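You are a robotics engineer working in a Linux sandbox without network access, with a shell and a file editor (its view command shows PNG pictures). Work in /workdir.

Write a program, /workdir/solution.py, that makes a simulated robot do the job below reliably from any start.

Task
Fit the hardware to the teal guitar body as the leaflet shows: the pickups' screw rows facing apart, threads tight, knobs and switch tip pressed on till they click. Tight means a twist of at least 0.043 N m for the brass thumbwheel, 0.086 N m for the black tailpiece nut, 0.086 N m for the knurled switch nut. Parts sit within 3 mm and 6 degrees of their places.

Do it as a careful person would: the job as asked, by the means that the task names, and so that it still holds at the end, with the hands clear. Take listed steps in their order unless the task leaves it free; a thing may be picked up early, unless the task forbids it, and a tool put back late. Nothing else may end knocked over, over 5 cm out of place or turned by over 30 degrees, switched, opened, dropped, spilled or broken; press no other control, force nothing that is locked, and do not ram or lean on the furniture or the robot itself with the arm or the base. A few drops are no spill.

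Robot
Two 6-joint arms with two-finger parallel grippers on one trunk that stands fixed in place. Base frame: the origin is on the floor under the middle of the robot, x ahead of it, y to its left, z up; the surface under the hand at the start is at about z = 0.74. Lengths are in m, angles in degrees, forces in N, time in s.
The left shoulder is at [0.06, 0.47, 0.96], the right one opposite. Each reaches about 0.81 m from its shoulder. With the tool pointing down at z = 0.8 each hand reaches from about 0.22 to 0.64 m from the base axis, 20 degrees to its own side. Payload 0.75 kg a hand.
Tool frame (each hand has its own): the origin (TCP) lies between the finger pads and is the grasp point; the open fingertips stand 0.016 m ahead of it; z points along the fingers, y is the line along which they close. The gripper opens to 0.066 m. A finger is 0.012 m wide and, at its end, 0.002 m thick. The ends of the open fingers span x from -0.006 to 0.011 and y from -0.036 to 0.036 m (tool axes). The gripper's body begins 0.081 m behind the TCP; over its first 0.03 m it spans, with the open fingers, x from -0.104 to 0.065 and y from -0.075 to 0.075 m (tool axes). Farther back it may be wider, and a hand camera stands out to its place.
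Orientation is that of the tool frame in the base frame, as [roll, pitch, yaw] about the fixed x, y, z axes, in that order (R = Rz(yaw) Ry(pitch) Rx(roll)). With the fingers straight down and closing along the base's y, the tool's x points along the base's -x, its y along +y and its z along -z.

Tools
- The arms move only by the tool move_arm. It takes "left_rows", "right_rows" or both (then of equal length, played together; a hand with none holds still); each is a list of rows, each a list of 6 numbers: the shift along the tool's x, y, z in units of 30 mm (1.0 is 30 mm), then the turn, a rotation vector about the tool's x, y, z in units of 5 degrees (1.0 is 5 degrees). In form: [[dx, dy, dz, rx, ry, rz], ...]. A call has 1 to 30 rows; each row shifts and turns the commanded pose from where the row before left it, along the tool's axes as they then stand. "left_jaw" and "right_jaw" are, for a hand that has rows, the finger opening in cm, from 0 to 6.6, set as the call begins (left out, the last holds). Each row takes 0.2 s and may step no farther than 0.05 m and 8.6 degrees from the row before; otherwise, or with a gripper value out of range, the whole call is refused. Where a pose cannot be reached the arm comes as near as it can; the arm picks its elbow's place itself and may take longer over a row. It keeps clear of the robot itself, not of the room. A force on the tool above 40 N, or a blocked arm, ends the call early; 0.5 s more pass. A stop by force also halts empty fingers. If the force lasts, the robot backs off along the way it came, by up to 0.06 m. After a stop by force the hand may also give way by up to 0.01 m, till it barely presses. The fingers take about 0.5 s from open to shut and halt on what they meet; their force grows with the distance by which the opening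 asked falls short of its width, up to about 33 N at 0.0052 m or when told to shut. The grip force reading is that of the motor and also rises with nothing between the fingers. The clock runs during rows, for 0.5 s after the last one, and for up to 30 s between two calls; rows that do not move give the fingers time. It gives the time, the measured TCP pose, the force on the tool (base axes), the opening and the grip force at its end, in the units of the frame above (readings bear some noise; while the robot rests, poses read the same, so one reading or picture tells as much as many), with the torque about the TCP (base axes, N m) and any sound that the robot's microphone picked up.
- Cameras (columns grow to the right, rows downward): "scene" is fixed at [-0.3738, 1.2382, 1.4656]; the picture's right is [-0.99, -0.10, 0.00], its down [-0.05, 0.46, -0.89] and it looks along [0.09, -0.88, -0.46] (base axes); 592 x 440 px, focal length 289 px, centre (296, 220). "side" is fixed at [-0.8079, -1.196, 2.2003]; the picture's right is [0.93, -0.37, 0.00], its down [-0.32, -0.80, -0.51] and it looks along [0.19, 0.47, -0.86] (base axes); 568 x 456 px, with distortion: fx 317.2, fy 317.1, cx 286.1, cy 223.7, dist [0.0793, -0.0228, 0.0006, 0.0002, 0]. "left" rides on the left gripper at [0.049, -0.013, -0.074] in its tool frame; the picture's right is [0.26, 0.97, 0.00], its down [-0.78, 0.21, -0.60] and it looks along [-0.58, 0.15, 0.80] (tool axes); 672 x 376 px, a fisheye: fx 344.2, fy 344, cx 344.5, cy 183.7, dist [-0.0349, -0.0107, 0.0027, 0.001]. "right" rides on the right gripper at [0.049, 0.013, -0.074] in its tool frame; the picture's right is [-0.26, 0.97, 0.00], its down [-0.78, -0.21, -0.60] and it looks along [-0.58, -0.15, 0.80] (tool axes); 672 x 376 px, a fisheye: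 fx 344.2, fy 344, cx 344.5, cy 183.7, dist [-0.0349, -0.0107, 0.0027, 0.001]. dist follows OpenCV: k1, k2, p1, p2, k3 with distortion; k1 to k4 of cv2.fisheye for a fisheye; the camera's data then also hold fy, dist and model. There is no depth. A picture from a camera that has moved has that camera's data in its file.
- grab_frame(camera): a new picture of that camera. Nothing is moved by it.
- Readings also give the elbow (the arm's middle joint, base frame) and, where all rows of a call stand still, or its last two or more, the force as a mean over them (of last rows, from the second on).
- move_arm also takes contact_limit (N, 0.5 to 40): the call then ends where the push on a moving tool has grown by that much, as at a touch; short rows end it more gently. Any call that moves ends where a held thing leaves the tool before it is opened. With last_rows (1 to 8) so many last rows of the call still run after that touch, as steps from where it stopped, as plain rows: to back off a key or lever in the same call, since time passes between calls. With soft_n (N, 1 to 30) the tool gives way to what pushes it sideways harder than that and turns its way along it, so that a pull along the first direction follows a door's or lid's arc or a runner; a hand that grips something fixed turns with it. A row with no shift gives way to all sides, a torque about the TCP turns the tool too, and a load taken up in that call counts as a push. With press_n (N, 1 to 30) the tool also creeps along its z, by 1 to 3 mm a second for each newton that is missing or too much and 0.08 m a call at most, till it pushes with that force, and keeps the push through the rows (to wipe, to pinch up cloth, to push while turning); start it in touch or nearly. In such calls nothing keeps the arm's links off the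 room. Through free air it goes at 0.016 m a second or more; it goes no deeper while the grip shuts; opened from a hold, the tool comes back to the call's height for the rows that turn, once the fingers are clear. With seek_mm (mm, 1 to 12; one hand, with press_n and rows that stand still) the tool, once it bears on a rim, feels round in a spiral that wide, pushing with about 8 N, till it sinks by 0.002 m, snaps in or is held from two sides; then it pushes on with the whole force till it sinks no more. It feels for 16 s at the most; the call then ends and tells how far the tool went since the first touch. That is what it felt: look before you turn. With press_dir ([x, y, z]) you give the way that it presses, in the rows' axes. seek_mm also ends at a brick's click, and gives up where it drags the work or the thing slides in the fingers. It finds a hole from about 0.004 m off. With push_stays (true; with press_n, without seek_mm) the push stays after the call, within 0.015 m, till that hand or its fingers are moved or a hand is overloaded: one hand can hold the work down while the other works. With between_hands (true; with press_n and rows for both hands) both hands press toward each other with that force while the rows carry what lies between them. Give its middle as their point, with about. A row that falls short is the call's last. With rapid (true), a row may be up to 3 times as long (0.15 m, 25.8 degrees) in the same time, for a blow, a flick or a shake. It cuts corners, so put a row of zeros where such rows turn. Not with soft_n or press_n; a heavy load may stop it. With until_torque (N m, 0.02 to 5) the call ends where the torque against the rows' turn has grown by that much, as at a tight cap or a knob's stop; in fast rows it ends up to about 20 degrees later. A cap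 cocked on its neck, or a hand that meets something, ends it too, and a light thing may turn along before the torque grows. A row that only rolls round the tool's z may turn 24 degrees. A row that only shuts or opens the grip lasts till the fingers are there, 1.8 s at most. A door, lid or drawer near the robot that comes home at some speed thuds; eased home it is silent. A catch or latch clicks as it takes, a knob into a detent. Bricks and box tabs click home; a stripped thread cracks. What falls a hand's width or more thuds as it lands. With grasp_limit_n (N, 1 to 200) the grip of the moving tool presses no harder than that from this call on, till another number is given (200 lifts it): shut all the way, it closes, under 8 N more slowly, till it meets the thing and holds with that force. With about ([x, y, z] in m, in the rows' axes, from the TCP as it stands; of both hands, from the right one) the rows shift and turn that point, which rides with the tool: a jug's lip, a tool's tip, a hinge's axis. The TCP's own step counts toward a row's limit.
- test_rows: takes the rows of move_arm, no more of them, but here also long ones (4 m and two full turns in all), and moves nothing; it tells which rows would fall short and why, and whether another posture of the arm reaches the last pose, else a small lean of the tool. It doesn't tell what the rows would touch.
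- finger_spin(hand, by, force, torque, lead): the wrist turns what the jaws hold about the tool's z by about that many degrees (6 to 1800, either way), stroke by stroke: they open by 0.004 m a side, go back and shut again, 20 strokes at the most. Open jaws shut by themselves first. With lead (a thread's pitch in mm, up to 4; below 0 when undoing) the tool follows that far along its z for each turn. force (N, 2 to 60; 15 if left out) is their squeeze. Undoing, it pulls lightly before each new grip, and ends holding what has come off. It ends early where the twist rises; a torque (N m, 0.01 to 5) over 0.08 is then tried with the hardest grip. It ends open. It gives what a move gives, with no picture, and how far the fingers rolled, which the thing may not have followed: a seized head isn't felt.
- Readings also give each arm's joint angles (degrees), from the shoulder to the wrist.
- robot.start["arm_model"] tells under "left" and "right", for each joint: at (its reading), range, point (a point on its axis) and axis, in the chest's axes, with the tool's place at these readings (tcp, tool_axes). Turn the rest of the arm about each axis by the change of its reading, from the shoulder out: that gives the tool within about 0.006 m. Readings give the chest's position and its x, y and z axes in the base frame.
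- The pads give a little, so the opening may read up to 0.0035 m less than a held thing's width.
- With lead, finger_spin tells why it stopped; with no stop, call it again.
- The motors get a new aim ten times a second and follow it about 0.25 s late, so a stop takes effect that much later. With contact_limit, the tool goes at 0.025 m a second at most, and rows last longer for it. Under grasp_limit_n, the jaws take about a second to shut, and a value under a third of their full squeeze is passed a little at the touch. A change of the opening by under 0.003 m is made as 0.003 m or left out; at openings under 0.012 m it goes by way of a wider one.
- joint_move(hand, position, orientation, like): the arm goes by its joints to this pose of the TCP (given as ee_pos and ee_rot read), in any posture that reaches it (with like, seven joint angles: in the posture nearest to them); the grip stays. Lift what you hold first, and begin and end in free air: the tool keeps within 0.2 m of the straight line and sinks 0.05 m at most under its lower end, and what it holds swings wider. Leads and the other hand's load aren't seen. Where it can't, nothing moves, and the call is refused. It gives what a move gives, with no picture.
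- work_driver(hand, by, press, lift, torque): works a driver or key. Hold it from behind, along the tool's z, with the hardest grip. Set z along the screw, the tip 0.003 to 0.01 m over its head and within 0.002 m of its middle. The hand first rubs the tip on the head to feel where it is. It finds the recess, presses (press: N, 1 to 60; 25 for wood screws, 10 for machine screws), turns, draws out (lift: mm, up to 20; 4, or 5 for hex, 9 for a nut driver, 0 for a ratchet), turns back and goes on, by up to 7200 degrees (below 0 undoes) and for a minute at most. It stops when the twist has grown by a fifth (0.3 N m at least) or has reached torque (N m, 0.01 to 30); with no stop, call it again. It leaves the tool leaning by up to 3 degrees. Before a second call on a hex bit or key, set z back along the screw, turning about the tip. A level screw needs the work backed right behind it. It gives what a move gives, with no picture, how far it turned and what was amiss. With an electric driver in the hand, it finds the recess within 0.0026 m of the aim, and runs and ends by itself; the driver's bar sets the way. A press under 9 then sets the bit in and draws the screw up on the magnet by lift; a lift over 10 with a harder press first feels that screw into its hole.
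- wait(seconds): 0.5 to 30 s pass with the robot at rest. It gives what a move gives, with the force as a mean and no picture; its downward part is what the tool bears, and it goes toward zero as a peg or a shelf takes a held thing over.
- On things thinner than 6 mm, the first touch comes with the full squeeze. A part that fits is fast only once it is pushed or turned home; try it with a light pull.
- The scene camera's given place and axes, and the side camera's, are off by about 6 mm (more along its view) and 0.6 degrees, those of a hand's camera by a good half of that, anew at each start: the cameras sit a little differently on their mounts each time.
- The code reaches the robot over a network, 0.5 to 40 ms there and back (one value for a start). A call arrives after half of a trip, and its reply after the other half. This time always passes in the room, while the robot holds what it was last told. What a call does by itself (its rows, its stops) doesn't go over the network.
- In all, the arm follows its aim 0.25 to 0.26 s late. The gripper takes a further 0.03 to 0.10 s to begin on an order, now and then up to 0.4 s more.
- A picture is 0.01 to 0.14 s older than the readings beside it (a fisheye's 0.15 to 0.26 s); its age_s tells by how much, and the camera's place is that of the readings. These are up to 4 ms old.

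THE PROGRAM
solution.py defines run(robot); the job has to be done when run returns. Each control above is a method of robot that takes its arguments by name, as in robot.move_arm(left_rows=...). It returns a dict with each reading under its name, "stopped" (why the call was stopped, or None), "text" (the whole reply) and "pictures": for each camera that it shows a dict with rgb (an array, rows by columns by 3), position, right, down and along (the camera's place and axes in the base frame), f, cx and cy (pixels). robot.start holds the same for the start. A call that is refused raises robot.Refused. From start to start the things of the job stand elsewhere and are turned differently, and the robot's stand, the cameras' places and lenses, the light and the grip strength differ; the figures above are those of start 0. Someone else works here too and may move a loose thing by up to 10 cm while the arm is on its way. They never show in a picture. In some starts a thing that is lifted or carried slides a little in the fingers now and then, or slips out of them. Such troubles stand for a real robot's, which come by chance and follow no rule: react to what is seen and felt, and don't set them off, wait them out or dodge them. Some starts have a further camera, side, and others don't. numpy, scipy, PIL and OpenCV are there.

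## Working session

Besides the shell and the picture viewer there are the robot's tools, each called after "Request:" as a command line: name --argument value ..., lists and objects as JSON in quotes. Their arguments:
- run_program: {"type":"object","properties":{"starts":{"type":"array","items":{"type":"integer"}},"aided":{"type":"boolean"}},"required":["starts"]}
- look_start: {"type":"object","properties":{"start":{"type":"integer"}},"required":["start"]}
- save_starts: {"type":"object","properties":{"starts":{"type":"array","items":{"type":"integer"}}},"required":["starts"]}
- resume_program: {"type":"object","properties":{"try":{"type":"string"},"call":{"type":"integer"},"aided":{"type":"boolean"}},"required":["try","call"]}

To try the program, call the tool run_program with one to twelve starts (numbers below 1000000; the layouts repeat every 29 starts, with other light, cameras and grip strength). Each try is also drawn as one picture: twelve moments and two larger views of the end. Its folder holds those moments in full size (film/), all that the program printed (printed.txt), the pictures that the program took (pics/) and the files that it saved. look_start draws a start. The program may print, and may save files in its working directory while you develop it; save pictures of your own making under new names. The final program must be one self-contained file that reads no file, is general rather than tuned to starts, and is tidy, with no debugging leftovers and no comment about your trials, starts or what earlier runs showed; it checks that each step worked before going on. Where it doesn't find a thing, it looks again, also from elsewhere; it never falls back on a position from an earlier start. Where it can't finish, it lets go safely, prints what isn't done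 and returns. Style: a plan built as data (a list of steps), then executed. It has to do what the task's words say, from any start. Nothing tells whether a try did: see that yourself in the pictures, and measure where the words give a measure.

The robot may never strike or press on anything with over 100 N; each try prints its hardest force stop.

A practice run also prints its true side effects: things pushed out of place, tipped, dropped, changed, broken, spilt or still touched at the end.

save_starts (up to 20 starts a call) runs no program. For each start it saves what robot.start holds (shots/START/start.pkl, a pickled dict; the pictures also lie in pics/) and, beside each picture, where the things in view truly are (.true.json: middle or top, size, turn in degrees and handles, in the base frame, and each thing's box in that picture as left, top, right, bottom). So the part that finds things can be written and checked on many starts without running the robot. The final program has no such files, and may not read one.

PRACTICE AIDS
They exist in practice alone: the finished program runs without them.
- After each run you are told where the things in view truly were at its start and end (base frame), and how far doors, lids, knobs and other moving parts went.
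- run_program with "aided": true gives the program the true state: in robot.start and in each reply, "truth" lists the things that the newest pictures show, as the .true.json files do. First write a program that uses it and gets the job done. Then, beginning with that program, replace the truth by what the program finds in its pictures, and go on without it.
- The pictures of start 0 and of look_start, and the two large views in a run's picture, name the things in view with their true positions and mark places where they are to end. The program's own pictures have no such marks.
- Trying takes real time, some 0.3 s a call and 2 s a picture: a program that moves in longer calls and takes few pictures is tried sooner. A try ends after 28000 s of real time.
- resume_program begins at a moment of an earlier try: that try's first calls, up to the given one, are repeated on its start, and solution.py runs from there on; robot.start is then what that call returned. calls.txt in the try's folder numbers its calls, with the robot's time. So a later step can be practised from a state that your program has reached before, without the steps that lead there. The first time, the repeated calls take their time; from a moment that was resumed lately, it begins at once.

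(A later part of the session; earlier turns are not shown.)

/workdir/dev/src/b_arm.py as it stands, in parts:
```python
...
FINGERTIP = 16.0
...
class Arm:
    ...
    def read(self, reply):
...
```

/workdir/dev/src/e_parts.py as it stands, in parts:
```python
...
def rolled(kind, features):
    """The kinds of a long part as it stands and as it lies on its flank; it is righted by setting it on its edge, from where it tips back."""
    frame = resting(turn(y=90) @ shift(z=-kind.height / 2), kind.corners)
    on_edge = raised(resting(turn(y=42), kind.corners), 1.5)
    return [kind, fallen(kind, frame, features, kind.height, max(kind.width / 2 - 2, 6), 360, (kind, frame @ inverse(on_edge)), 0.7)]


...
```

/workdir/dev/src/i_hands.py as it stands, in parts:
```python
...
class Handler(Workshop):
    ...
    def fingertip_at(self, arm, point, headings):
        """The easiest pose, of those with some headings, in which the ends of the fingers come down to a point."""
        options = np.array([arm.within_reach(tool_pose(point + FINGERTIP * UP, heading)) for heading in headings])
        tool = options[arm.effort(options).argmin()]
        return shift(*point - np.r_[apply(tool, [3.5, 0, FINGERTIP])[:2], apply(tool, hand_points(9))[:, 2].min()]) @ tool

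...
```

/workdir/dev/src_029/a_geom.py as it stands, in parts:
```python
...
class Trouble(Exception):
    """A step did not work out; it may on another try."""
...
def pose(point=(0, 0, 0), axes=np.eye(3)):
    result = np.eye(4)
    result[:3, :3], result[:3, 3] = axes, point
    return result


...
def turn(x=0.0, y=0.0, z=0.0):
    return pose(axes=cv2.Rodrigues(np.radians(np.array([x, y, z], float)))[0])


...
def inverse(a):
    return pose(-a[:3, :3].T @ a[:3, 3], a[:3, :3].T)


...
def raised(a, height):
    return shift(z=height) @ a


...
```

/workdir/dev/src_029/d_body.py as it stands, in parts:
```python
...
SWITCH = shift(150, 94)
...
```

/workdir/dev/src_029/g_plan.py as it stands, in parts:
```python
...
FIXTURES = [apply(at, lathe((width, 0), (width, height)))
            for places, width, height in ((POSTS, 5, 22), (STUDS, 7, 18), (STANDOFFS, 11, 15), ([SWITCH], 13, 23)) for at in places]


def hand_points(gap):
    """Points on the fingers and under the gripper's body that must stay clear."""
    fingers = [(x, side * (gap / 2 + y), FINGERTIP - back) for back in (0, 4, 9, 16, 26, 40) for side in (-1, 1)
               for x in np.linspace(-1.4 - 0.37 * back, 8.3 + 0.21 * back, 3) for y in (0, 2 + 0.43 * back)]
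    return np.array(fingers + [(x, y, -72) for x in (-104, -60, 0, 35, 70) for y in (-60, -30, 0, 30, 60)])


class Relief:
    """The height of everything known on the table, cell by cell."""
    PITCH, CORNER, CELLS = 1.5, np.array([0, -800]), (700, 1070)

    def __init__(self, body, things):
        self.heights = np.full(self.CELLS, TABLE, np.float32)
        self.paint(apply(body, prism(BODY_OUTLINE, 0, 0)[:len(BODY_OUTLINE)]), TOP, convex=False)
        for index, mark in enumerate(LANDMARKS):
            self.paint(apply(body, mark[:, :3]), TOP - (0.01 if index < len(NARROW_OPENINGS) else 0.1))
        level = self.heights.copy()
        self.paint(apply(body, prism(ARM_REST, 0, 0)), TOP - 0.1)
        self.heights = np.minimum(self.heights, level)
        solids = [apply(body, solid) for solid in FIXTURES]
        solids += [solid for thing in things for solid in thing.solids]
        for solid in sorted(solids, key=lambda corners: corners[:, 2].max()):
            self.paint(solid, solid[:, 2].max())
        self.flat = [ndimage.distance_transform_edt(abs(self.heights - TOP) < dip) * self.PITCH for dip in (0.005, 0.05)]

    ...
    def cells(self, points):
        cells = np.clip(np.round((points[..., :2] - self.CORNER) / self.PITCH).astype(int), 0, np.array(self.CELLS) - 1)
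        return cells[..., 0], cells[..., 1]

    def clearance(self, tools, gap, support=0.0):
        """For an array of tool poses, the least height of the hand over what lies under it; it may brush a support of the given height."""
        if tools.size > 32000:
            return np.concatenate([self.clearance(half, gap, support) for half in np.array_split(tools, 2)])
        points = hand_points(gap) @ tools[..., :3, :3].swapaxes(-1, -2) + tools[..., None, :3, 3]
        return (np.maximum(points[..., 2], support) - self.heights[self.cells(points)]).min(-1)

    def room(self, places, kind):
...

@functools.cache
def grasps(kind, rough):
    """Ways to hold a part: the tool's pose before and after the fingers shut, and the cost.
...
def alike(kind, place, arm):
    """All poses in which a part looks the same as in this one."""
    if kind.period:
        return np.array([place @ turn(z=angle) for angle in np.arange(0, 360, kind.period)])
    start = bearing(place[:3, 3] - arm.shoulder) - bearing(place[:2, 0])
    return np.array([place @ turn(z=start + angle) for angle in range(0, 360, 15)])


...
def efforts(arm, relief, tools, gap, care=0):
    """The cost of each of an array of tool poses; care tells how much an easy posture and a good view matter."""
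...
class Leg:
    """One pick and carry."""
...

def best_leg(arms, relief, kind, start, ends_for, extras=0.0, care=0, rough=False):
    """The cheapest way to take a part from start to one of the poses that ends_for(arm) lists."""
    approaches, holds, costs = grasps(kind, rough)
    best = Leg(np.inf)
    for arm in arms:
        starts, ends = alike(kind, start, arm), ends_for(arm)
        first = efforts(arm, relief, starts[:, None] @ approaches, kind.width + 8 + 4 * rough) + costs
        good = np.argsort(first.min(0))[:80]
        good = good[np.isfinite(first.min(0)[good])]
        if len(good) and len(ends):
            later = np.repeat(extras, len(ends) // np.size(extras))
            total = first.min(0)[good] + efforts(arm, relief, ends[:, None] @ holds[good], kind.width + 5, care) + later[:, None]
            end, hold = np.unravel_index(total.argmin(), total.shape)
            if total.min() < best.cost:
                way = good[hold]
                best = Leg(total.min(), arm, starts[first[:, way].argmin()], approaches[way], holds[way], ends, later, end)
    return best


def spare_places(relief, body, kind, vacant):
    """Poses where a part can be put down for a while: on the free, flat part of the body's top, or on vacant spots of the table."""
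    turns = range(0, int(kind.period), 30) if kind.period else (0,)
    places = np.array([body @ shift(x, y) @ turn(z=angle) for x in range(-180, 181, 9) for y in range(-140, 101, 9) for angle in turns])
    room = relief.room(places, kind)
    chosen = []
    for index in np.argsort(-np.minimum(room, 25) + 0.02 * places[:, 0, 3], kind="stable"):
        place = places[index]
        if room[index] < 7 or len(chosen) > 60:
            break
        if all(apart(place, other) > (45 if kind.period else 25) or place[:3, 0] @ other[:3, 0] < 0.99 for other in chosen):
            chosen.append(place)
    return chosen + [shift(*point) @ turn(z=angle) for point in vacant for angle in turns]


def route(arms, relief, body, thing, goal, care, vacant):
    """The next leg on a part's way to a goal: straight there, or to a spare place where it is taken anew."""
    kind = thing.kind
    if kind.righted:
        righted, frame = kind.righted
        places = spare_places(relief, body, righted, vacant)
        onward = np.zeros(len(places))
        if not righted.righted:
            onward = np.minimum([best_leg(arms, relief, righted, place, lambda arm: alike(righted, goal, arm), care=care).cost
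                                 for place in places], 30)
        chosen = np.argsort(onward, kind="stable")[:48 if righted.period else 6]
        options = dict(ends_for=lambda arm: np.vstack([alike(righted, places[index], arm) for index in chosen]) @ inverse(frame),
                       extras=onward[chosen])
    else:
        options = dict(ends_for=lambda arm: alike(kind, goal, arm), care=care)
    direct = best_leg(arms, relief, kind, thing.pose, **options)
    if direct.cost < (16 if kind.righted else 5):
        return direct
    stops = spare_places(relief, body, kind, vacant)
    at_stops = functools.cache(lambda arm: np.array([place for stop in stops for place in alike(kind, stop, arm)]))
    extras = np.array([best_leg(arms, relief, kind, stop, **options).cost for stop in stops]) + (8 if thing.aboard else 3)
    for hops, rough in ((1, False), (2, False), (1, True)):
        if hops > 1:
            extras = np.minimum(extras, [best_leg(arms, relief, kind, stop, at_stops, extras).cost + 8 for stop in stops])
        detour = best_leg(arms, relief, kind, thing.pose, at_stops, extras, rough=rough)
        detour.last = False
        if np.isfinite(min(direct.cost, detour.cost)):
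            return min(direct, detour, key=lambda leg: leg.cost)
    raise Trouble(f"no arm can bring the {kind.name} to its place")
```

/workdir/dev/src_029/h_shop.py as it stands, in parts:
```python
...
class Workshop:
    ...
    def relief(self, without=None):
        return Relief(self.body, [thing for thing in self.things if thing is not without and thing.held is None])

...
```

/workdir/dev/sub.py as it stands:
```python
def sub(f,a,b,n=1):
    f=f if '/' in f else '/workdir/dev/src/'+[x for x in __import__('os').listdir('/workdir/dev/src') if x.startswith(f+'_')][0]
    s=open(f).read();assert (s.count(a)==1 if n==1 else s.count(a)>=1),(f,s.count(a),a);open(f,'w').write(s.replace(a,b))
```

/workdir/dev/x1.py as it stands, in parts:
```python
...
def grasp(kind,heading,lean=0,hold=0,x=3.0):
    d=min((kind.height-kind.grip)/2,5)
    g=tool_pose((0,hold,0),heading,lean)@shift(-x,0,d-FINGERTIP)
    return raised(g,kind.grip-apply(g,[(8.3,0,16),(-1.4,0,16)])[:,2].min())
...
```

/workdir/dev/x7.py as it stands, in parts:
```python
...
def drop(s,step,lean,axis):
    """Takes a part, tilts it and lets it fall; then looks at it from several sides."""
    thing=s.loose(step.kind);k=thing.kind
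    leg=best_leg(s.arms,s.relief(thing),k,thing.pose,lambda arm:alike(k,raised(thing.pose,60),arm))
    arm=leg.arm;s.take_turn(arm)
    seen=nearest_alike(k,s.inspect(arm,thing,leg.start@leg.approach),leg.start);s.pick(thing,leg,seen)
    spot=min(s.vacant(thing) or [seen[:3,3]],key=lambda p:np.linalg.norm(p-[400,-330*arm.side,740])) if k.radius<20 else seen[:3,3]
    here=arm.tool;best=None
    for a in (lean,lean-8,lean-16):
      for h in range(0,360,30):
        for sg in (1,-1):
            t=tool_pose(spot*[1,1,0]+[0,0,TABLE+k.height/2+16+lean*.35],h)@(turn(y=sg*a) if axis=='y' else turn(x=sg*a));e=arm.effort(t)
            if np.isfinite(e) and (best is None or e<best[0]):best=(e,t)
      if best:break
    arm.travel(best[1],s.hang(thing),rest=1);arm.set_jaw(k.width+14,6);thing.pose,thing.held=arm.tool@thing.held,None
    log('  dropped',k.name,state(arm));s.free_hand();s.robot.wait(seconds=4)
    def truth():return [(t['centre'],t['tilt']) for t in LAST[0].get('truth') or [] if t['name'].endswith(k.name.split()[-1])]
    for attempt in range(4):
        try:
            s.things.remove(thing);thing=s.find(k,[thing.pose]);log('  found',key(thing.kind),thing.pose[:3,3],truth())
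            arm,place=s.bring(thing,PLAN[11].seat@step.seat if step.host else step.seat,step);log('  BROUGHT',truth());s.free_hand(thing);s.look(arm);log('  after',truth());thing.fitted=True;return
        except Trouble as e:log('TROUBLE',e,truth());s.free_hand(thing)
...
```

```bash
cd /workdir; ls runs | tail -50; for d in runs/02[4579]_start*; do echo "== $d: $(grep -E '^END' $d/log.txt)"; awk '/^STEP/{s=$2} /^TROUBLE|^FAILED/{printf "   [%s] %s\n", s, substr($0,1,70)}' $d/log.txt | cut -c1-80 | sed 's/ t[0-9]* #.*//' | uniq -c | head -12; done 2>&1 | cut -c1-110
```

```text
020_start1
020_start2
020_start3
020_start4
020_start5
021_start0
022_start1
023_start0
023_start14
023_start18
023_start2
023_start3
023_start7
024_start29
024_start32
024_start34
024_start36
024_start43
024_start47
024_start48
024_start55
025_start58
025_start60
025_start61
025_start62
025_start64
025_start65
025_start69
025_start77
025_start84
026_start7
027_start105
027_start106
027_start107
027_start113
027_start87
027_start88
027_start90
027_start94
028_start88
029_start117
029_start123
029_start128
029_start129
029_start130
029_start134
029_start135
029_start138
029_start142
030_start117
== runs/024_start29: END fails [8, 9, 19] t2400
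      1    [1] TROUBLE the pickup is not where it was
      1    [3] TROUBLE the left arm was stopped on its way: stopped in row 12 (left h
      1    [8] TROUBLE the tailpiece nut is not in the fingers
      2    [8] TROUBLE the tailpiece nut would not go into its place
      1    [8] TROUBLE the tailpiece nut is not in the fingers
      3    [8] TROUBLE the tailpiece nut is not where it was
      1    [8] FAILED 8 the tailpiece nut could not be fitted
      7    [9] TROUBLE the tailpiece nut is not where it was
      1    [9] FAILED 9 the tailpiece nut could not be fitted
      1    [14] TROUBLE the knob lies badly in the fingers
      1    [19] TROUBLE the fingers did not get around the switch tip
      3    [19] TROUBLE the switch tip is not in the fingers
== runs/024_start32: END fails [9, 18, 19] t2994
      1    [8] TROUBLE the fingers did not get around the tailpiece nut
      1    [8] TROUBLE the left arm was stopped on its way: stopped in row 4 (left ha
      1    [8] TROUBLE the left arm was stopped on its way: stopped in row 5 (left ha
      7    [9] TROUBLE the tailpiece nut is not where it was
      1    [9] FAILED 9 the tailpiece nut could not be fitted
      1    [12] TROUBLE the knob did not click
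      1    [16] TROUBLE the fingers did not get around the pickguard
      1    [18] TROUBLE the fingers did not get around the switch nut
      1    [18] TROUBLE the switch nut is not where it was
      1    [18] TROUBLE the switch nut is not in the fingers
      1    [18] TROUBLE the right arm was stopped on its way: stopped in row 9 (right 
      1    [18] TROUBLE the switch nut is not where it was
== runs/024_start34: END fails [12] t2316
      1    [11] TROUBLE the control panel is not where it was
      7    [12] TROUBLE the knob is not where it was
      1    [12] FAILED 12 the knob could not be fitted
== runs/024_start36: 
      1    [1] TROUBLE the pickup does not sit in its place
      1    [2] TROUBLE the pickup ring is not in the fingers
      1    [4] TROUBLE the fingers did not get around the thumbwheel
      1    [4] TROUBLE the thumbwheel is not in the fingers
      2    [8] TROUBLE the tailpiece nut is not in the fingers
      1    [8] TROUBLE the fingers did not get around the tailpiece nut
      4    [8] TROUBLE the left arm was stopped on its way: stopped in row 5 (left ha
      1    [8] FAILED 8 the tailpiece nut could not be fitted
      1    [9] TROUBLE the tailpiece nut is not where it was
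      1    [9] FAILED 9 Traceback (most recent call last):
      4    [10] TROUBLE the left arm was stopped on its way: refused: row 12 steps far
      3    [10] TROUBLE the left arm was stopped on its way: refused: row 13 steps far
== runs/024_start43: END fails [] t2389
      1    [1] TROUBLE the fingers did not get around the pickup
      1    [8] TROUBLE the fingers did not get around the tailpiece nut
      1    [9] TROUBLE the tailpiece nut is not in the fingers
      1    [12] TROUBLE the knob is not where it was
      1    [13] TROUBLE the knob is not where it was
      1    [19] TROUBLE the switch tip would not go into its place
== runs/024_start47: END fails [6, 9, 15] t2438
      1    [6] TROUBLE the fingers did not get around the bridge
      1    [6] TROUBLE the bridge does not sit in its place
      1    [6] FAILED 6 a bridge is nowhere to be seen
      7    [9] TROUBLE the tailpiece nut is not where it was
      1    [9] FAILED 9 the tailpiece nut could not be fitted
      1    [14] TROUBLE the knob is not where it was
      1    [15] TROUBLE the knob is not where it was
      1    [15] TROUBLE the left arm was stopped on its way: stopped in row 8 (left ha
      4    [15] TROUBLE the knob is not in the fingers
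      1    [15] TROUBLE the fingers did not get around the knob
      1    [15] FAILED 15 the knob could not be fitted
== runs/024_start48: END fails [9, 11, 12] t1845
      1    [4] TROUBLE the thumbwheel is not in the fingers
      1    [8] TROUBLE the fingers did not get around the tailpiece nut
      1    [9] TROUBLE the fingers did not get around the tailpiece nut
      1    [9] TROUBLE the left arm was stopped on its way: stopped in row 5 (left ha
      1    [9] TROUBLE the fingers did not get around the tailpiece nut
      1    [9] TROUBLE the left arm was stopped on its way: stopped in row 5 (left ha
      1    [9] TROUBLE the fingers did not get around the tailpiece nut
      1    [9] TROUBLE the left arm was stopped on its way: stopped in row 6 (left ha
      1    [9] TROUBLE the left arm was stopped on its way: stopped in row 5 (left ha
      1    [9] FAILED 9 the tailpiece nut could not be fitted
      1    [11] TROUBLE the right arm was stopped on its way: stopped in row 6 (right 
      1    [11] FAILED 11 a control panel is nowhere to be seen
== runs/024_start55: END fails [8, 9, 18] t2798
      1    [8] TROUBLE the fingers did not get around the tailpiece nut
      2    [8] TROUBLE the left arm was stopped on its way: stopped in row 6 (left ha
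      4    [8] TROUBLE the tailpiece nut is not where it was
      1    [8] FAILED 8 the tailpiece nut could not be fitted
      7    [9] TROUBLE the tailpiece nut is not where it was
      1    [9] FAILED 9 the tailpiece nut could not be fitted
      1    [16] TROUBLE no arm can bring the pickguard to its place
      1    [17] TROUBLE the switch plate is not in the fingers
      3    [18] TROUBLE the fingers did not get around the switch nut
      1    [18] TROUBLE the switch nut is not in the fingers
      1    [18] TROUBLE the right arm was stopped on its way: stopped in row 8 (right 
      1    [18] TROUBLE the fingers did not get around the switch nut
== runs/025_start58: END fails [] t891
== runs/025_start60: END fails [] t599
      1    [] FAILED (4, 50, 'y') Traceback (most recent call last):
== runs/025_start61: END fails [] t898
== runs/025_start62: END fails [] t573
      1    [] FAILED (13, 35, 'x') Traceback (most recent call last):
      1    [] FAILED (14, 50, 'y') Traceback (most recent call last):
== runs/025_start64: END fails [] t536
      1    [] FAILED (8, 50, 'y') Traceback (most recent call last):
      1    [] FAILED (9, 50, 'x') Traceback (most recent call last):
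      1    [] FAILED (7, 50, 'x') Traceback (most recent call last):
== runs/025_start65: END fails [] t1514
      1    [17] TROUBLE the switch plate is not in the fingers
      8    [18] TROUBLE the switch nut is not on its thread
      1    [19] TROUBLE the switch tip did not click
== runs/025_start69: END fails [] t1828
      1    [9] TROUBLE the tailpiece nut is not where it was
      1    [18] TROUBLE the fingers did not get around the switch nut
      5    [18] TROUBLE the switch nut is not on its thread
      3    [19] TROUBLE the switch tip did not click
== runs/025_start77: END fails [] t1283
      1    [8] TROUBLE the fingers did not get around the tailpiece nut
      1    [9] TROUBLE the left arm was stopped on its way: stopped in row 3 (left ha
      1    [17] TROUBLE the switch plate would not go into its place
== runs/025_start84: END fails [7, 8, 9] t1578
      1    [7] TROUBLE the tailpiece is not where it was
      1    [7] FAILED 7 a tailpiece is nowhere to be seen
     10    [8] TROUBLE the tailpiece nut is not on its thread
      1    [8] FAILED 8 the tailpiece nut could not be fitted
     10    [9] TROUBLE the tailpiece nut is not on its thread
      1    [9] FAILED 9 the tailpiece nut could not be fitted
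== runs/027_start105: END fails [] t208
      1    [17] TROUBLE the switch plate is not in the fingers
== runs/027_start106: END fails [] t178
== runs/027_start107: END fails [] t178
== runs/027_start113: END fails [] t602
      1    [18] TROUBLE the switch nut is not on its thread
      1    [19] TROUBLE the switch tip did not click
== runs/027_start87: END fails [] t484
      1    [] FAILED (12, 50, 'y') Traceback (most recent call last):
      1    [] FAILED (8, 50, 'y') Traceback (most recent call last):
== runs/027_start88: END fails [] t905
      8    [18] TROUBLE the switch nut is not on its thread
      1    [19] TROUBLE the switch tip did not click
== runs/027_start90: END fails [] t0
== runs/027_start94: END fails [] t454
== runs/029_start117: END fails [12, 13, 14] t2277
     10    [12] TROUBLE the fingers did not get around the knob
      1    [12] FAILED 12 the knob could not be fitted
      8    [13] TROUBLE the fingers did not get around the knob
      1    [13] TROUBLE the knob is not where it was
      1    [13] TROUBLE the fingers did not get around the knob
      1    [13] FAILED 13 the knob could not be fitted
     10    [14] TROUBLE the fingers did not get around the knob
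      1    [14] FAILED 14 the knob could not be fitted
== runs/029_start123: END fails [] t2057
      1    [8] TROUBLE the fingers did not get around the tailpiece nut
      1    [11] TROUBLE the right arm was stopped on its way: stopped in row 7 (right 
== runs/029_start128: END fails [15] t2584
      2    [4] TROUBLE the fingers lost the thumbwheel
      1    [15] TROUBLE the knob did not click
      1    [15] FAILED 15 a knob is nowhere to be seen
      1    [17] TROUBLE the right arm was stopped on its way: stopped in row 10 (right
      1    [17] TROUBLE the switch plate is not in the fingers
== runs/029_start129: END fails [] t2340
      1    [10] TROUBLE the output jack is not where it was
      1    [10] TROUBLE the output jack is not in the fingers
      1    [11] TROUBLE the control panel would not go into its place
      1    [17] TROUBLE the right arm was stopped on its way: stopped in row 11 (right
== runs/029_start130: END fails [] t2232
      1    [1] TROUBLE the pickup does not sit in its place
      1    [1] TROUBLE the right arm was stopped on its way: stopped in row 5 (right 
== runs/029_start134: END fails [8, 19] t3169
      3    [8] TROUBLE the fingers did not get around the tailpiece nut
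      1    [8] TROUBLE the fingers lost the tailpiece nut
      6    [8] TROUBLE the tailpiece nut would not go into its place
      1    [8] FAILED 8 the tailpiece nut could not be fitted
      1    [9] TROUBLE the fingers did not get around the tailpiece nut
      1    [18] TROUBLE the fingers did not get around the switch nut
      1    [18] TROUBLE the fingers lost the switch nut
     10    [19] TROUBLE no arm can bring the switch tip to its place
      1    [19] FAILED 19 the switch tip could not be fitted
== runs/029_start135: END fails [] t2167
      1    [11] TROUBLE the control panel is not where it was
      1    [18] TROUBLE the fingers lost the switch nut
== runs/029_start138: END fails [] t2242
      2    [8] TROUBLE the fingers lost the tailpiece nut
== runs/029_start142: END fails [7, 11, 12] t2225
      2    [1] TROUBLE the pickup is not where it was
      1    [1] TROUBLE the fingers did not get around the pickup
      1    [7] TROUBLE the left arm was stopped on its way: stopped in row 8 (left ha
      1    [7] TROUBLE the left arm was stopped on its way: stopped in row 6 (left ha
      4    [7] TROUBLE the tailpiece is not where it was
      1    [7] FAILED 7 a tailpiece is nowhere to be seen
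      2    [8] TROUBLE no arm can bring the tailpiece nut to its place
     10    [11] TROUBLE the fingers did not get around the control panel
      1    [11] FAILED 11 the control panel could not be fitted
      1    [12] FAILED 12 Traceback (most recent call last):
```

```bash
cd /workdir; cat /tmp/nr.py; cat dev/S.sh; cat dev/sub.py; cat dev/v.py
```

```text
exec(open('/workdir/dev/lib.py').read())
key=lambda k:k.name if not k.righted else key(k.righted[0])+'L'
KINDS_={key(k):k for k in [*globals().copy().values(),*sum(ATTITUDES.values(),[])] if isinstance(k,Kind)}
def shop_of(f):
    st=load('/workdir/runs/010_start0/001l_cal.pkl')['read'];s=Fitter(Fake(st),[x.kind for x in PLAN]);d=load(f)
    s.body=d['body'];s.spots=d.get('spots',[])
    for a,v in zip(s.arms,d['arms']):a.__dict__.update(v)
    s.things=[Thing(**{**t,'kind':KINDS_[t['kind']]}) for t in d['things']];return s
def plan(s,i,t=None):
    import time;step=PLAN[i];t=t or s.loose(step.kind);w='%s (%.0f,%.0f) %.0f: '%(key(t.kind),*t.pose[:2,3],bearing(t.pose[:2,0]));t0=time.time()
    try:
        for n in range(7):
            leg=route(s.arms,s.relief(t),s.body,t,raised(s.body@s.seat_of(step),step.floor),step.care,s.vacant(t));G=leg.start@leg.approach;e=leg.ends[leg.end];E=e@leg.grasp
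            w+='%s%s%.0f>%.0f(%.0f) '%(leg.arm.name[0].upper(),'*'*(not np.allclose(leg.grasp,leg.approach)),180-tilt(G),(180-tilt(E))*np.sign(-E[2,0]),leg.cost);t.pose=e;t.aboard=e[2,3]>770
            if leg.last and t.kind.righted:t.pose=e@t.kind.righted[1];t.kind=t.kind.righted[0]
            elif leg.last:break
    except Trouble:w+='FAIL'
    return w+' %.0fs'%(time.time()-t0)
if __name__=='__main__':
  for r,n,i in(('134',18,19),('142',7,8),('142',10,11),('117',11,12)):
    s=shop_of(f'runs/029_start{r}/state_{n}.pk');print(r,[(key(t.kind),*t.pose[:2,3].round()) for t in s.things if not t.fitted]);print(plan(s,i))
#!/bin/bash
# S.sh run step [drop-pattern]
awk -v s="$2" '/^STEP/{on=($2==s)} on' /workdir/runs/$1/log.txt | sed -E 's/(left|right) joints allow[^]]*\]( \| )?//;s/stops so far[^|]*(\| )?//' | grep -v '>> *$' | grep -v "${3:-      steer}" | sed 's/  */ /g;s/\[ /[/g;s/ \]/]/g;s/; the commanded.*//' | cut -c1-170
def sub(f,a,b,n=1):
    f=f if '/' in f else '/workdir/dev/src/'+[x for x in __import__('os').listdir('/workdir/dev/src') if x.startswith(f+'_')][0]
    s=open(f).read();assert (s.count(a)==1 if n==1 else s.count(a)>=1),(f,s.count(a),a);open(f,'w').write(s.replace(a,b))
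from lib import *
import os
key=lambda k:k.name if not k.righted else key(k.righted[0])+'L'
KINDS_={key(k):k for k in [*globals().copy().values(),*sum(ATTITUDES.values(),[])] if isinstance(k,Kind)}
# v.py cols scale run n n n ; scale>=2 crops around the fitted thing
ims=[];names=[];sc=float(sys.argv[2])
for a in sys.argv[3:]:
    if not a.isdigit():run='runs/'+a;continue
    f=glob.glob('%s/%03d[lr].pkl'%(run,int(a)))[0];p=getpic(f);E=None;X=apply(p.tool,[0,0,12])
    for g in glob.glob('%s/%03d_*.fit'%(run,int(a))):
        n,T,p.arm.base=load(g);p.place();E=np.vstack([e[:,:3] for l,e in KINDS_[n].edges(T,p)])[::2];X=apply(T,[0,0,KINDS_[n].height/2])
    if sc>=1.5:im=crop(p,X,int(180/sc),sc,E)
    else:im=dots(p,E,im=p.d['pic']['rgb'].copy()) if E is not None else p.d['pic']['rgb'].copy()
    ims.append(im);names.append(run[5:]+'/'+a)
mont(ims,'pics/a.png',int(sys.argv[1]),sc if sc<1.5 else 1,names)
```

```bash
cd /workdir; dev/S.sh 029_start142 7 '      steer\|    body' | head -90
```

```text
STEP 7 tailpiece t896
 leg left relay cost 14.3 lean 35 t896 #471 gap 66.0 ff 0 F [13. -9. -4.] 
 inspect p105 tailpiece [-0.2 1. -0. -0. -0. 0.4] 46/46
 at [-0.1 0.28 -0.79 -0.43 0.16 -0.22] t908 #476 gap 32.0 ff 0 F [-22. 2. 5.] 
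 shut [0.69 -0.07 -0.12 -0.15 0.36 -0.03] t910 #477 gap 18.2 ff 27 F [-9. 0. 3.] 
 #478 >> stopped in row 8 (left hand): the held thing left the tool

TROUBLE the left arm was stopped on its way: stopped in row 8 (left hand): the held thing left the tool
 spot tailpiece 0.50 0.13L 0.04 0.03L 0.03L 0.01L
 identify tailpiece 0 0.86 [782.71 357.99 740.] 38.27663670878061 [107, 108]
 leg left relay cost 19.1 lean 35 t928 #487 gap 66.0 ff 0 F [28. -3. -3.] 
 inspect p109 tailpiece [-0.2 0.4 0.7 -0. -0. -0.4] 67/67
 at [-0.17 0.56 -0.08 -0.35 -0.25 0.06] t939 #493 gap 45.9 ff 0 F [-6. -0. 2.] 
 shut [-0.04 -0.49 -0.15 -0.26 -0.26 0.23] t941 #494 gap 16.8 ff 27 F [2. -1. 1.] 
 #495 >> stopped in row 6 (left hand): the held thing left the tool

TROUBLE the left arm was stopped on its way: stopped in row 6 (left hand): the held thing left the tool
 spot tailpiece 0.71 0.13L 0.08 0.06 0.05L 0.04L
 leg left relay cost 23.1 lean 42 t957 #503 gap 66.0 ff 0 F [-24. 3. 2.] 
 inspect p112 tailpiece [1.1 1.3 -0.1 0.1 -0. 0.1] 92/92
 at [-2.54 -0.27 0.81 0.26 -0.11 0.1] t974 #514 gap 55.1 ff 0 F [13. -4. -1.] 
 shut [-2.23 -1.29 1.21 0.18 -0.19 -0.15] t976 #515 gap 16.8 ff 27 F [-7. 1. 1.] 
 in hand p113 tailpiece [6.9 -0. 3.2 -0.1 -0.4 0.3] 30/33
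 put [-1.18 -1.94 4.42 -0.91 0.1 -0.2] t990 #522 gap 16.8 ff 27 F [-9. 8. 17.] 
 leg left last cost 0.3 lean 0 t993 #524 gap 22.8 ff 0 F [8. -4. -10.] 
 inspect p114 tailpiece [-0.6 5.9 -0.2 0. -0. -0.7] 5/48

TROUBLE the tailpiece is not where it was t1001 #527 gap 65.7 ff 0 F [-13. 5. 0.] 
 spot tailpiece 0.44LB 0.28LB 0.18L 0.17LB 0.16B 0.14L
 identify tailpiece 1 0.63 [502.12 253.94 787.] 68.3747503667999 [116, 117, 118]
 leg left last cost 9.7 lean 14 t1017 #536 gap 65.7 ff 0 F [-18. 6. -0.] 
 inspect p119 tailpiece [0.4 -0.7 -2.2 -0. -0.6 0.5] 193/173
 at [0.05 0.27 0.45 0.19 -0.09 -0.07] t1029 #542 gap 21.8 ff 0 F [-8. 3. -0.] 
 shut [-0.42 1.22 0.55 -0.08 -0.19 0.05] t1030 #543 gap 13.2 ff 27 F [-5. 4. -0.] 
 in hand p120 tailpiece [1.8 0.2 0. -0.5 1.7 -0.2] 163/170
 put [6.24 -3.56 7.23 -0.57 -0.53 -0.29] t1040 #548 gap 13.2 ff 27 F [-10. 7. 25.] 
 leg left last cost 0.3 lean 0 t1042 #550 gap 21.1 ff 0 F [10. -8. -9.] 
 inspect p121 tailpiece [6.4 -4.2 -0.1 0. -0. -1.6] 16/92

TROUBLE the tailpiece is not where it was t1047 #552 gap 66.0 ff 0 F [13. -6. -4.] 
 spot tailpiece 0.42LB 0.27LB 0.16LB 0.14B 0.13B 0.13LB
 identify tailpiece 1 0.49 [512.01 268.3 787.] 57.640150641426594 [123, 124, 125]
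 leg left last cost 7.3 lean 0 t1062 #561 gap 66.0 ff 0 F [-10. 4. 2.] 
 inspect p126 tailpiece [-0.9 2.4 -0.4 -0.1 -0.5 0.2] 217/186
 at [0.92 -0. -0.35 -0.09 -0.88 -0.23] t1072 #566 gap 30.0 ff 0 F [2. 0. 4.] 
 shut [0.91 0.2 -0.07 -0.19 -0.88 -0.13] t1074 #567 gap 13.2 ff 27 F [1. -0. 7.] 
 in hand p127 tailpiece [1.5 -0.3 -3.4 -1.2 -16.1 1.3] 157/196
 put [4.14 -1.74 1.74 0.31 -0.83 1.21] t1084 #573 gap 13.2 ff 26 F [-18. 17. 12.] 
 leg left last cost 0.0 lean 0 t1087 #575 gap 20.8 ff 0 F [-11. 16. 3.] 
 inspect p128 tailpiece [4.6 -1.6 0.1 0. -0. -4.6] 11/92

TROUBLE the tailpiece is not where it was t1091 #577 gap 66.0 ff 0 F [12. -7. -3.] 
 spot tailpiece 0.40LB 0.30LB 0.21LB 0.19L 0.15L 0.12LB
 identify tailpiece 1 0.63 [518.15 271.99 787.] 67.33586340304913 [130, 131, 132]
 leg left last cost 7.3 lean 1 t1107 #586 gap 66.0 ff 0 F [-18. 7. 1.] 
 inspect p133 tailpiece [-0.4 -0.5 -0.8 0. -0.5 0.4] 239/190
 at [-0.99 0.06 0.52 -0.1 -0.33 0.05] t1117 #591 gap 30.0 ff 0 F [-14. 7. 2.] 
 shut [-1.39 0.11 0.29 -0.1 -0.43 0.15] t1119 #592 gap 13.2 ff 27 F [-6. 2. 4.] 
 in hand p134 tailpiece [1.8 0.1 0.5 -0.7 1.3 -0.4] 179/182
 put [2.29 -0.48 1.56 0.07 -0.4 -0.11] t1128 #598 gap 13.2 ff 27 F [-8. 7. 16.] 
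 leg left last cost 0.0 lean 0 t1130 #600 gap 21.1 ff 0 F [1. 0. -8.] 
 inspect p135 tailpiece [4.5 8.3 0.5 -0. -0. -0.8] 21/80

TROUBLE the tailpiece is not where it was t1134 #602 gap 66.0 ff 0 F [11. -7. -4.] 
 spot tailpiece 0.36LB 0.28L 0.16L 0.15LB 0.11L 0.11LB
 spot tailpiece 0.28LB 0.18L 0.12LB 0.12LB 0.10L 0.09B
 spot tailpiece 0.27LB 0.25L 0.19L 0.10L 0.10LB 0.08L
 spot tailpiece 0.22LB 0.21L 0.08L 0.07B 0.07LB 0.06L
 spot tailpiece 0.16LB 0.15L 0.09L 0.08L 0.07LB 0.05LB
 spot tailpiece 0.13LB 0.07LB 0.06L 0.06 0.06L 0.06LB
 spot tailpiece 0.18LB 0.13L 0.11L 0.08LB 0.07LB 0.06L
 spot tailpiece 0.14L 0.14LB 0.07L 0.06L 0.06LB 0.06LB
 spot tailpiece 0.17LB 0.15L 0.10L 0.08 0.08LB 0.06L
 spot tailpiece 0.15LB 0.15L 0.13L 0.09 0.09LB 0.09LB
 spot control panel 0.81 0.11 0.11 0.06 0.05 0.03
 spot pickguard 0.72 0.40 0.26 0.25 0.23 0.20
 spot tailpiece 0.10 0.07 0.07 0.06 0.05 0.03
 spot switch plate 0.93 0.12 0.04
 spot output jack 0.56 0.11 0.10 0.06 0.05 0.04
 spot switch nut 0.86 0.33 0.13 0.11 0.06
 spot tailpiece nut 0.73 0.62 0.15 0.13 0.11 0.07
 spot switch tip 0.78L 0.27 0.20L 0.17 0.09L 0.08L
 spot knob 0.76 0.71 0.69 0.68 0.21 0.16
 spot tailpiece 0.16LB 0.13L 0.13L 0.12L 0.11L 0.10L
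 spot control panel 0.69 0.14 0.07 0.07 0.01 0.00
 spot pickguard 0.60 0.32 0.31 0.26 0.25 0.19
 spot tailpiece 0.09 0.09 0.08 0.07 0.07 0.06
 spot switch plate 0.73 0.17 0.10 0.06 0.03 0.03
 spot output jack 0.53 0.09 0.08 0.05 0.04 0.03
 spot switch nut 0.83 0.24 0.23 0.17 0.15 0.13
```

```bash
cd /workdir; dev/S.sh 029_start134 8 '      steer' | head -90
```

```text
STEP 8 tailpiece nut 1 t803
 leg right relay cost 3.2 lean 6 t576 #457 gap 27.7 ff 0 F [11. 1. -2.] 
 inspect p74 tailpiece nut [-3. 1.2 -1. -0. -0. 0.] 42/52
 at [-0.37 0.66 0.43 0.03 0.31 0.] t813 #463 gap 33.7 ff 0 F [-7. -0. -2.] 
 shut [-1.75 0.77 -0.41 -0.04 0.3 0.11] t814 #464 gap 16.6 ff 25 F [-7. -0. 0.] 
 in hand p75 tailpiece nut [-1.4 0.1 1. 0. 0. 0.] 49/50
 body [-0.78 0.03 -0.16 -0.09 -0.1 -0.28] 110 146
 in hand p76 tailpiece nut [-1.4 0.1 1. -0. 0. 0.] 42/49
 put [0.08 0.95 0.97 -0.47 -0.05 -0.22] t825 #471 gap 16.6 ff 24 F [12. 18. 5.] 
 leg left last cost 0.0 lean 0 t807 #473 gap 66.1 ff 0 F [11. -3. -3.] 
 body [1.14 -0.54 -0.4 0.14 0.11 0.03] 169 225
 inspect p77 tailpiece nut [-0.2 0.2 -0.1 -0. -0. -0.] 40/48
 at [0.12 0.04 0.06 -0.24 -0.77 -0.25] t841 #481 gap 34.0 ff 0 F [4. -4. 4.] 
 shut [0.15 0.07 0.6 -0.35 -0.87 -0.26] t843 #482 gap 16.9 ff 24 F [4. -4. 8.] 
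 in hand p78 tailpiece nut [-0.1 -0.1 0.2 -0. -0. 0.] 40/47
 body [0.24 1.92 -0.87 -0.03 -0.1 0.07] 50 64
 in hand p79 tailpiece nut [-0.2 -0.1 0.4 -0. -0. 0.] 33/48
 over [-0.08 -0.44 11.6 -0.9 -0.26 0.36] t854 #492 gap 16.9 ff 24 F [8. -7. 3.] 
 in [0.99 -0.17 7.23 -0.9 -0.25 0.18] t857 #496 gap 16.9 ff 24 F [-10. 5. 3.] 
 down [0.96 -0.1 7.14 -0.89 -0.36 -0.03] t860 #499 gap 17.1 ff 24 F [5. -8. 10.] 
 turned [1.03 -0.01 7.73 -1.01 0.28 -20.83] t862 #501 gap 17.1 ff 24 F [-24. 19. -8.] 
 pulled [0.98 1.39 9.06 -0.82 0.54 -21.33] t864 #502 gap 17.1 ff 24 F [8. -7. -20.] 
 strokes 156 -156 lean 0 rise 4.5 leeway 1.5
 #511 >> stopped in row 8 (left hand): the torque grew by the amount asked
 #518 >> stopped in row 7 (left hand): the torque grew by the amount asked
 stroke 31 T [-1.26 -4.53 -0.73] 0.05 t886 #519 gap 16.0 ff 24 F [9. -8. 5.] 
 strokes 57 18 lean 0 rise 0 leeway 2.4

TROUBLE the fingers did not get around the tailpiece nut t897 #525 gap 25.4 ff 0 F [-17. 11. 19.] 
 body [-1.02 -0.37 -0.04 0. -0.03 -1.2] 30 55
 strokes 156 -156 lean 0 rise 4.5 leeway 1.5

TROUBLE the fingers did not get around the tailpiece nut t910 #534 gap 28.3 ff 3 F [2. -7. 17.] 
 body [-0.34 0.02 0.02 -0. -0.01 -0.22] 27 50
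 strokes 156 -156 lean 0 rise 4.5 leeway 1.5
 #548 >> stopped in row 8 (left hand): the held thing left the tool
 stroke 31 [11.85 9.96 1.56] 0.05 t935 #549 gap 0.0 ff 18 F [0. -0. 1.] 
 strokes 51 18 lean 0 rise 0 leeway 2.4

TROUBLE the fingers did not get around the tailpiece nut t948 #559 gap 29.5 ff 6 F [19. -28. -1.] 
 body [-0. -0. -0. 0. 0. -0.] 0 18
 strokes 156 -156 lean 0 rise 4.5 leeway 1.5
 #568 >> stopped in row 8 (left hand): the torque grew by the amount asked
 #574 >> stopped in row 6 (left hand): the torque grew by the amount asked
 stroke 37 T [-2.81 -2.66 0.43] -0.09 t969 #575 gap 16.0 ff 24 F [-1. 0. 0.] 
 strokes 51 18 lean 0 rise 0 leeway 2.4
 stroke 68 [-2.03 -5.86 0.41] -0.08 t984 #586 gap 16.0 ff 24 F [-2. -6. -0.] 
 stroke 99 [-2.67 -4. -1.56] -0.1 t988 #588 gap 16.0 ff 24 F [3. -10. -0.] 
 stroke 132 [1.09 -5.39 0.57] -0.03 t993 #592 gap 15.8 ff 24 F [-3. -1. -1.] 
 stroke 164 [-1.47 -3.11 0.21] -0.06 t998 #595 gap 15.8 ff 24 F [-4. 1. 0.] 
 stroke 196 [-1.33 -2.32 0.32] -0.12 t1001 #597 gap 16.4 ff 24 F [10. -11. 0.] 
 stroke 228 [-2.04 -1.58 -0.13] -0.06 t1005 #599 gap 16.4 ff 24 F [-6. 2. -0.] 
 stroke 259 [1.71 -2.05 1.93] -0.08 t1009 #601 gap 13.3 ff 25 F [15. -14. 1.] 
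 #603 >> stopped in row 6 (left hand): the held thing left the tool
 stroke 259 [8.57 5.8 2.09] 0.02 t1014 #604 gap 0.0 ff 18 F [-6. 5. -0.] 

TROUBLE the fingers lost the tailpiece nut t1014 #604 gap 0.0 ff 18 F [-6. 5. -0.] 
 body [0.5 -1.18 0.74 0.02 -0.14 2.42] 65 74
 body [0.24 -1.04 0.91 -0.02 0.19 0.9] 100 122
 relocated p84 tailpiece nut [2.6 -1.5 4.1 -4.7 -7. -0.2] 49/103
 body [-0.64 -0.9 0.16 -0. -0.04 0.12] 62 118
 spot tailpiece nut 0.15L 0.12L 0.09L 0.08 0.08LB 0.05
 body [-0.91 -1.31 0.58 0.2 -0.28 -0.21] 238 266
 spot tailpiece nut 0.11L 0.09LB 0.08B 0.08LB 0.07LB 0.07L
 body [2.65 1.45 0.32 -0.05 0.09 0.15] 123 161
 spot tailpiece nut 0.16L 0.15B 0.14LB 0.12LB 0.12 0.11L
 body [-1.91 -1.14 -1.08 0.11 -0.04 -0.15] 177 269
 spot tailpiece nut 0.16L 0.14B 0.13 0.12L 0.12L 0.12L
 body [0.05 2.98 1.4 -0.13 0.05 0.27] 97 194
 spot tailpiece nut 0.25LB 0.22L 0.17 0.14L 0.11L 0.11B
 body [-2.03 -2.26 0.92 -0.1 0.09 -0.5] 158 198
 spot tailpiece nut 0.17L 0.15 0.14LB 0.12L 0.11LB 0.11B
 body [1.59 0.16 -1.03 0.09 -0.02 0.43] 149 196
 spot tailpiece nut 0.20L 0.14 0.14LB 0.13L 0.13L 0.10
 body [0.04 2.56 0.28 -0.02 -0.05 -0.78] 96 146
 spot tailpiece nut 0.21L 0.14LB 0.13 0.13L 0.10B 0.09L
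 body [-0.3 -2.23 -0.13 0.06 -0.21 0.5] 224 238
 spot tailpiece nut 0.22L 0.18LB 0.16L 0.15 0.11 0.10B
 body [1.64 0.45 -1.27 0.07 -0.07 -0.17] 194 257
 spot tailpiece nut 0.24L 0.18L 0.14 0.13L 0.11 0.11L
 spot control panel 0.76 0.14 0.10 0.09 0.05 0.04
 spot pickguard 0.78 0.26 0.24 0.20 0.19 0.16
 spot switch plate 0.51 0.19 0.04
 spot output jack 0.62 0.10 0.09 0.08 0.07 0.07
 spot switch nut 0.79 0.18 0.16 0.15 0.11 0.09
 spot tailpiece nut 0.79 0.14 0.10 0.09 0.09 0.06
 spot switch tip 0.79L 0.22 0.19L 0.12L 0.11 0.10L
 spot knob 0.90 0.79 0.66 0.63 0.18 0.09
 leg right relay cost 3.7 lean 12 t1094 #667 gap 65.5 ff 0 F [9. 3. 1.] 
 inspect p112 tailpiece nut [-2.2 0.1 -1.5 -0. -0. 0.] 51/52
```

```bash
cd /workdir; cp -r dev/src dev/src_030; PYTHONPATH=dev python3 - <<'EOF'
from sub import sub
import re
s=open('/workdir/dev/src/g_plan.py').read()
a=s.index('def hand_points(gap):');b=s.index('class Relief:')
s=s[:a]+'''PALM = np.array([(x, y, -77) for x in np.linspace(-98, 60, 10) for y in np.linspace(-68, 68, 9)])


def finger_points(gap, backs=(0, 4, 9, 16, 26, 40)):
    """Points on the fingers, at some distances from their ends."""
    return np.array([(x, side * (gap / 2 + y), FINGERTIP - back) for back in backs for side in (-1, 1)
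                     for x in np.linspace(-1.4 - 0.37 * back, 8.3 + 0.21 * back, 3) for y in (0, 2 + 0.43 * back)])


'''+s[b:]
s=s.replace('(([SWITCH]','(([SWITCH]').replace('for at in places]\n\n\nPALM','for at in places]\nPALM')
a=s.index('def best_leg(');b=s.index('def spare_places(')
s=s[:a]+'''class Target:
    """Places at which a part may be put, as it is or turned up once, and what each of them costs later on."""

    def __init__(self, arms, relief, kind, places, extras=0.0, care=0, righting=False):
        model, frame = kind.righted if righting else (kind, np.eye(4))
        self.ends = {arm: np.vstack([alike(model, place, arm) for place in places]) @ inverse(frame) for arm in arms}
        self.relief, self.kind, self.extras, self.care, self.known = relief, kind, extras, care, {}

    def later(self, arm):
        return np.repeat(self.extras, len(self.ends[arm]) // np.size(self.extras))

    def costs(self, arm, grasp):
        key = arm, grasp.tobytes()
        if key not in self.known:
            self.known[key] = efforts(arm, self.relief, self.ends[arm] @ grasp, self.kind.width + 5, self.care)
        return self.known[key] + self.later(arm)

    def best_leg(self, start, rough=False):
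        """The cheapest way to take the part here from a pose."""
        approaches, holds, costs = grasps(self.kind, rough)
        best = Leg(np.inf)
        for arm, ends in self.ends.items():
            starts = alike(self.kind, start, arm)
            first = efforts(arm, self.relief, starts[:, None] @ approaches, self.kind.width + 8 + 4 * rough) + costs
            for way in np.argsort(first.min(0))[:120]:
                if first[:, way].min() >= best.cost:
                    break
                total = first[:, way].min() + self.costs(arm, holds[way])
                if total.min() < best.cost:
                    best = Leg(total.min(), arm, starts[first[:, way].argmin()], approaches[way], holds[way], ends, self.later(arm), total.argmin())
        return best


'''+s[b:]
a=s.index('    kind = thing.kind\n    if kind.righted:');b=s.index('    raise Trouble(f"no arm can')
s=s[:a]+'''    kind = thing.kind
    if kind.righted:
        righted = kind.righted[0]
        places, onward = spare_places(relief, body, righted, vacant), 0.0
        if not righted.righted:
            final = Target(arms, relief, righted, [goal], care=care)
            onward = np.minimum([final.best_leg(place).cost for place in places], 30)
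        target = Target(arms, relief, kind, places, onward, righting=True)
    else:
        target = Target(arms, relief, kind, [goal], care=care)
    direct = target.best_leg(thing.pose)
    if direct.cost < (16 if kind.righted else 5):
        return direct
    stops = spare_places(relief, body, kind, vacant)
    relay = Target(arms, relief, kind, stops, np.array([target.best_leg(stop).cost for stop in stops]) + (8 if thing.aboard else 3))
    for hops, rough in ((1, False), (2, False), (1, True)):
        if hops > 1:
            relay.extras = np.minimum(relay.extras, [relay.best_leg(stop).cost + 8 for stop in stops])
        detour = relay.best_leg(thing.pose, rough)
        detour.last = False
        if np.isfinite(min(direct.cost, detour.cost)):
            return min(direct, detour, key=lambda leg: leg.cost)
'''+s[b:]
open('/workdir/dev/src/g_plan.py','w').write(s)
sub('g','''        self.flat = [''','''        self.bulk = cv2.dilate(self.heights, cv2.getStructuringElement(cv2.MORPH_ELLIPSE, (13, 13)))
        self.flat = [''')
sub('g','''        points = hand_points(gap) @ tools[..., :3, :3].swapaxes(-1, -2) + tools[..., None, :3, 3]
        return (np.maximum(points[..., 2], support) - self.heights[self.cells(points)]).min(-1)
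''','''        least = np.inf
        for shape, heights in ((finger_points(gap), self.heights), (np.vstack([finger_points(gap - 8, (54, 68, 82)), PALM]), self.bulk)):
            points = shape @ tools[..., :3, :3].swapaxes(-1, -2) + tools[..., None, :3, 3]
            least = np.minimum(least, (np.maximum(points[..., 2], support) - heights[self.cells(points)]).min(-1))
        return least
''')
sub('g','def finger_points','@functools.cache\ndef finger_points')
sub('i','hand_points(9)','finger_points(9)')
sub('e','turn(y=42)','turn(y=40)')
sub('/workdir/dev/x7.py',"leg=best_leg(s.arms,s.relief(thing),k,thing.pose,lambda arm:alike(k,raised(thing.pose,60),arm))","leg=Target(s.arms,s.relief(thing),k,[raised(thing.pose,60)]).best_leg(thing.pose)")
EOF
sed -n 1,22p dev/src/g_plan.py; cat dev/lib.py | head -30; time python3 /tmp/nr.py
```

```text
# ---------------------------------------------------------------- choosing grasps

PAD = np.array([(x, 0, FINGERTIP - back) for back in np.arange(0, 12.1, 0.5) for x in np.linspace(-1.4 - 0.37 * back, 8.3 + 0.21 * back, 12)])
FIXTURES = [apply(at, lathe((width, 0), (width, height)))
            for places, width, height in ((POSTS, 5, 22), (STUDS, 7, 18), (STANDOFFS, 11, 15), ([SWITCH], 13, 23)) for at in places]
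PALM = np.array([(x, y, -77) for x in np.linspace(-98, 60, 10) for y in np.linspace(-68, 68, 9)])


@functools.cache
def finger_points(gap, backs=(0, 4, 9, 16, 26, 40)):
    """Points on the fingers, at some distances from their ends."""
    return np.array([(x, side * (gap / 2 + y), FINGERTIP - back) for back in backs for side in (-1, 1)
                     for x in np.linspace(-1.4 - 0.37 * back, 8.3 + 0.21 * back, 3) for y in (0, 2 + 0.43 * back)])


class Relief:
    """The height of everything known on the table, cell by cell."""
    PITCH, CORNER, CELLS = 1.5, np.array([0, -800]), (700, 1070)

    def __init__(self, body, things):
        self.heights = np.full(self.CELLS, TABLE, np.float32)
        self.paint(apply(body, prism(BODY_OUTLINE, 0, 0)[:len(BODY_OUTLINE)]), TOP, convex=False)
import glob,pickle,sys
sys.path.insert(0,'/workdir/dev')
from mont import mont
log=lambda *a:None
exec(compile(''.join(open(f).read() for f in sorted(glob.glob('/workdir/dev/src/*.py'))),'/workdir/solution.py','exec'))
np.set_printoptions(precision=2,suppress=True,linewidth=200)
def load(f): return pickle.load(open(f,'rb'))
class Fake:
    def __init__(s,start): s.start=start
def dots(pic,edges,sc=1,im=None,col=(255,0,0),hid=False):
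    if im is None:
        im=np.clip(pic.rgb,0,255).astype(np.uint8)
        if hid: im[pic.hidden>0,2]=140
        if sc!=1: im=cv2.resize(im,None,fx=sc,fy=sc,interpolation=cv2.INTER_CUBIC)
    for p in pic.project(edges[:,:3]):
        if np.all(abs(p)<2000):cv2.circle(im,tuple(np.round(((p+.5)*sc-.5)*16).astype(int)),8,col,-1,cv2.LINE_AA,4)
    return im
def getpic(f,cal=None):
    d=load(f);arm=Arm(Fake(d['read']),d['hand'])
    arm.zero,arm.base,arm.mount=cal['arms'][d['hand']] if cal else (d['zero'],d['base'],d['mount'])
    arm.tint=d.get('tint',arm.tint);p=Picture(arm,d['pic']);p.d=d;p.f=f;return p
def crop(p,X,half,sc,edges=None,gamma=1):
    c=p.project(np.array(X,float));x,y=np.round(c).astype(int)-half;M=np.array([[sc,0,-x*sc+(sc-1)/2],[0,sc,-y*sc+(sc-1)/2]],float)
    im=cv2.warpAffine(((p.d['pic']['rgb']/255.)**gamma*255).astype(np.uint8),M,(int(2*half*sc),int(2*half*sc)),flags=cv2.INTER_CUBIC)
    if edges is not None:
        for q in p.project(edges[:,:3])@M[:,:2].T+M[:,2]:
            if abs(q).max()<3000:cv2.circle(im,tuple(np.round(q*16).astype(int)),10,(255,0,0),-1,cv2.LINE_AA,4)
    return im
134 [('leaflet', np.float64(685.0), np.float64(31.0)), ('switch tipL', np.float64(686.0), np.float64(-318.0))]
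switch tipL (686,-318) -131: R48>-42(12) R12>12(2)  1s
142 [('leaflet', np.float64(703.0), np.float64(107.0)), ('control panel', np.float64(385.0), np.float64(-162.0)), ('pickguard', np.float64(563.0), np.float64(-185.0)), ('switch plate', np.float64(550.0), np.float64(-320.0)), ('output jack', np.float64(298.0), np.float64(-262.0)), ('switch nut', np.float64(323.0), np.float64(-360.0)), ('tailpiece nut', np.float64(656.0), np.float64(-64.0)), ('tailpiece nut', np.float64(672.0), np.float64(-343.0)), ('switch tipL', np.float64(704.0), np.float64(-301.0)), ('knob', np.float64(496.0), np.float64(-356.0)), ('knob', np.float64(336.0), np.float64(-325.0)), ('knob', np.float64(415.0), np.float64(-257.0)), ('knob', np.float64(466.0), np.float64(-238.0))]
tailpiece nut (656,-64) -0: FAIL 1s
142 [('leaflet', np.float64(703.0), np.float64(107.0)), ('control panel', np.float64(385.0), np.float64(-162.0)), ('pickguard', np.float64(563.0), np.float64(-185.0)), ('switch plate', np.float64(550.0), np.float64(-320.0)), ('switch nut', np.float64(323.0), np.float64(-360.0)), ('switch tipL', np.float64(704.0), np.float64(-301.0)), ('knob', np.float64(496.0), np.float64(-356.0)), ('knob', np.float64(336.0), np.float64(-325.0)), ('knob', np.float64(415.0), np.float64(-257.0)), ('knob', np.float64(466.0), np.float64(-238.0))]
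control panel (385,-162) 81: R41>-41(17) L12>-12(3)  2s
117 [('leaflet', np.float64(667.0), np.float64(57.0)), ('pickguard', np.float64(575.0), np.float64(-231.0)), ('switch plate', np.float64(447.0), np.float64(-279.0)), ('switch nut', np.float64(695.0), np.float64(-326.0)), ('switch tipL', np.float64(413.0), np.float64(-408.0)), ('knob', np.float64(375.0), np.float64(-303.0)), ('knob', np.float64(687.0), np.float64(-281.0)), ('knob', np.float64(514.0), np.float64(-282.0)), ('knob', np.float64(248.0), np.float64(14.0))]
knob (248,14) 0: L0>0(0)  0s
real	0m4.836s
user	0m3.823s
sys	0m1.047s
```

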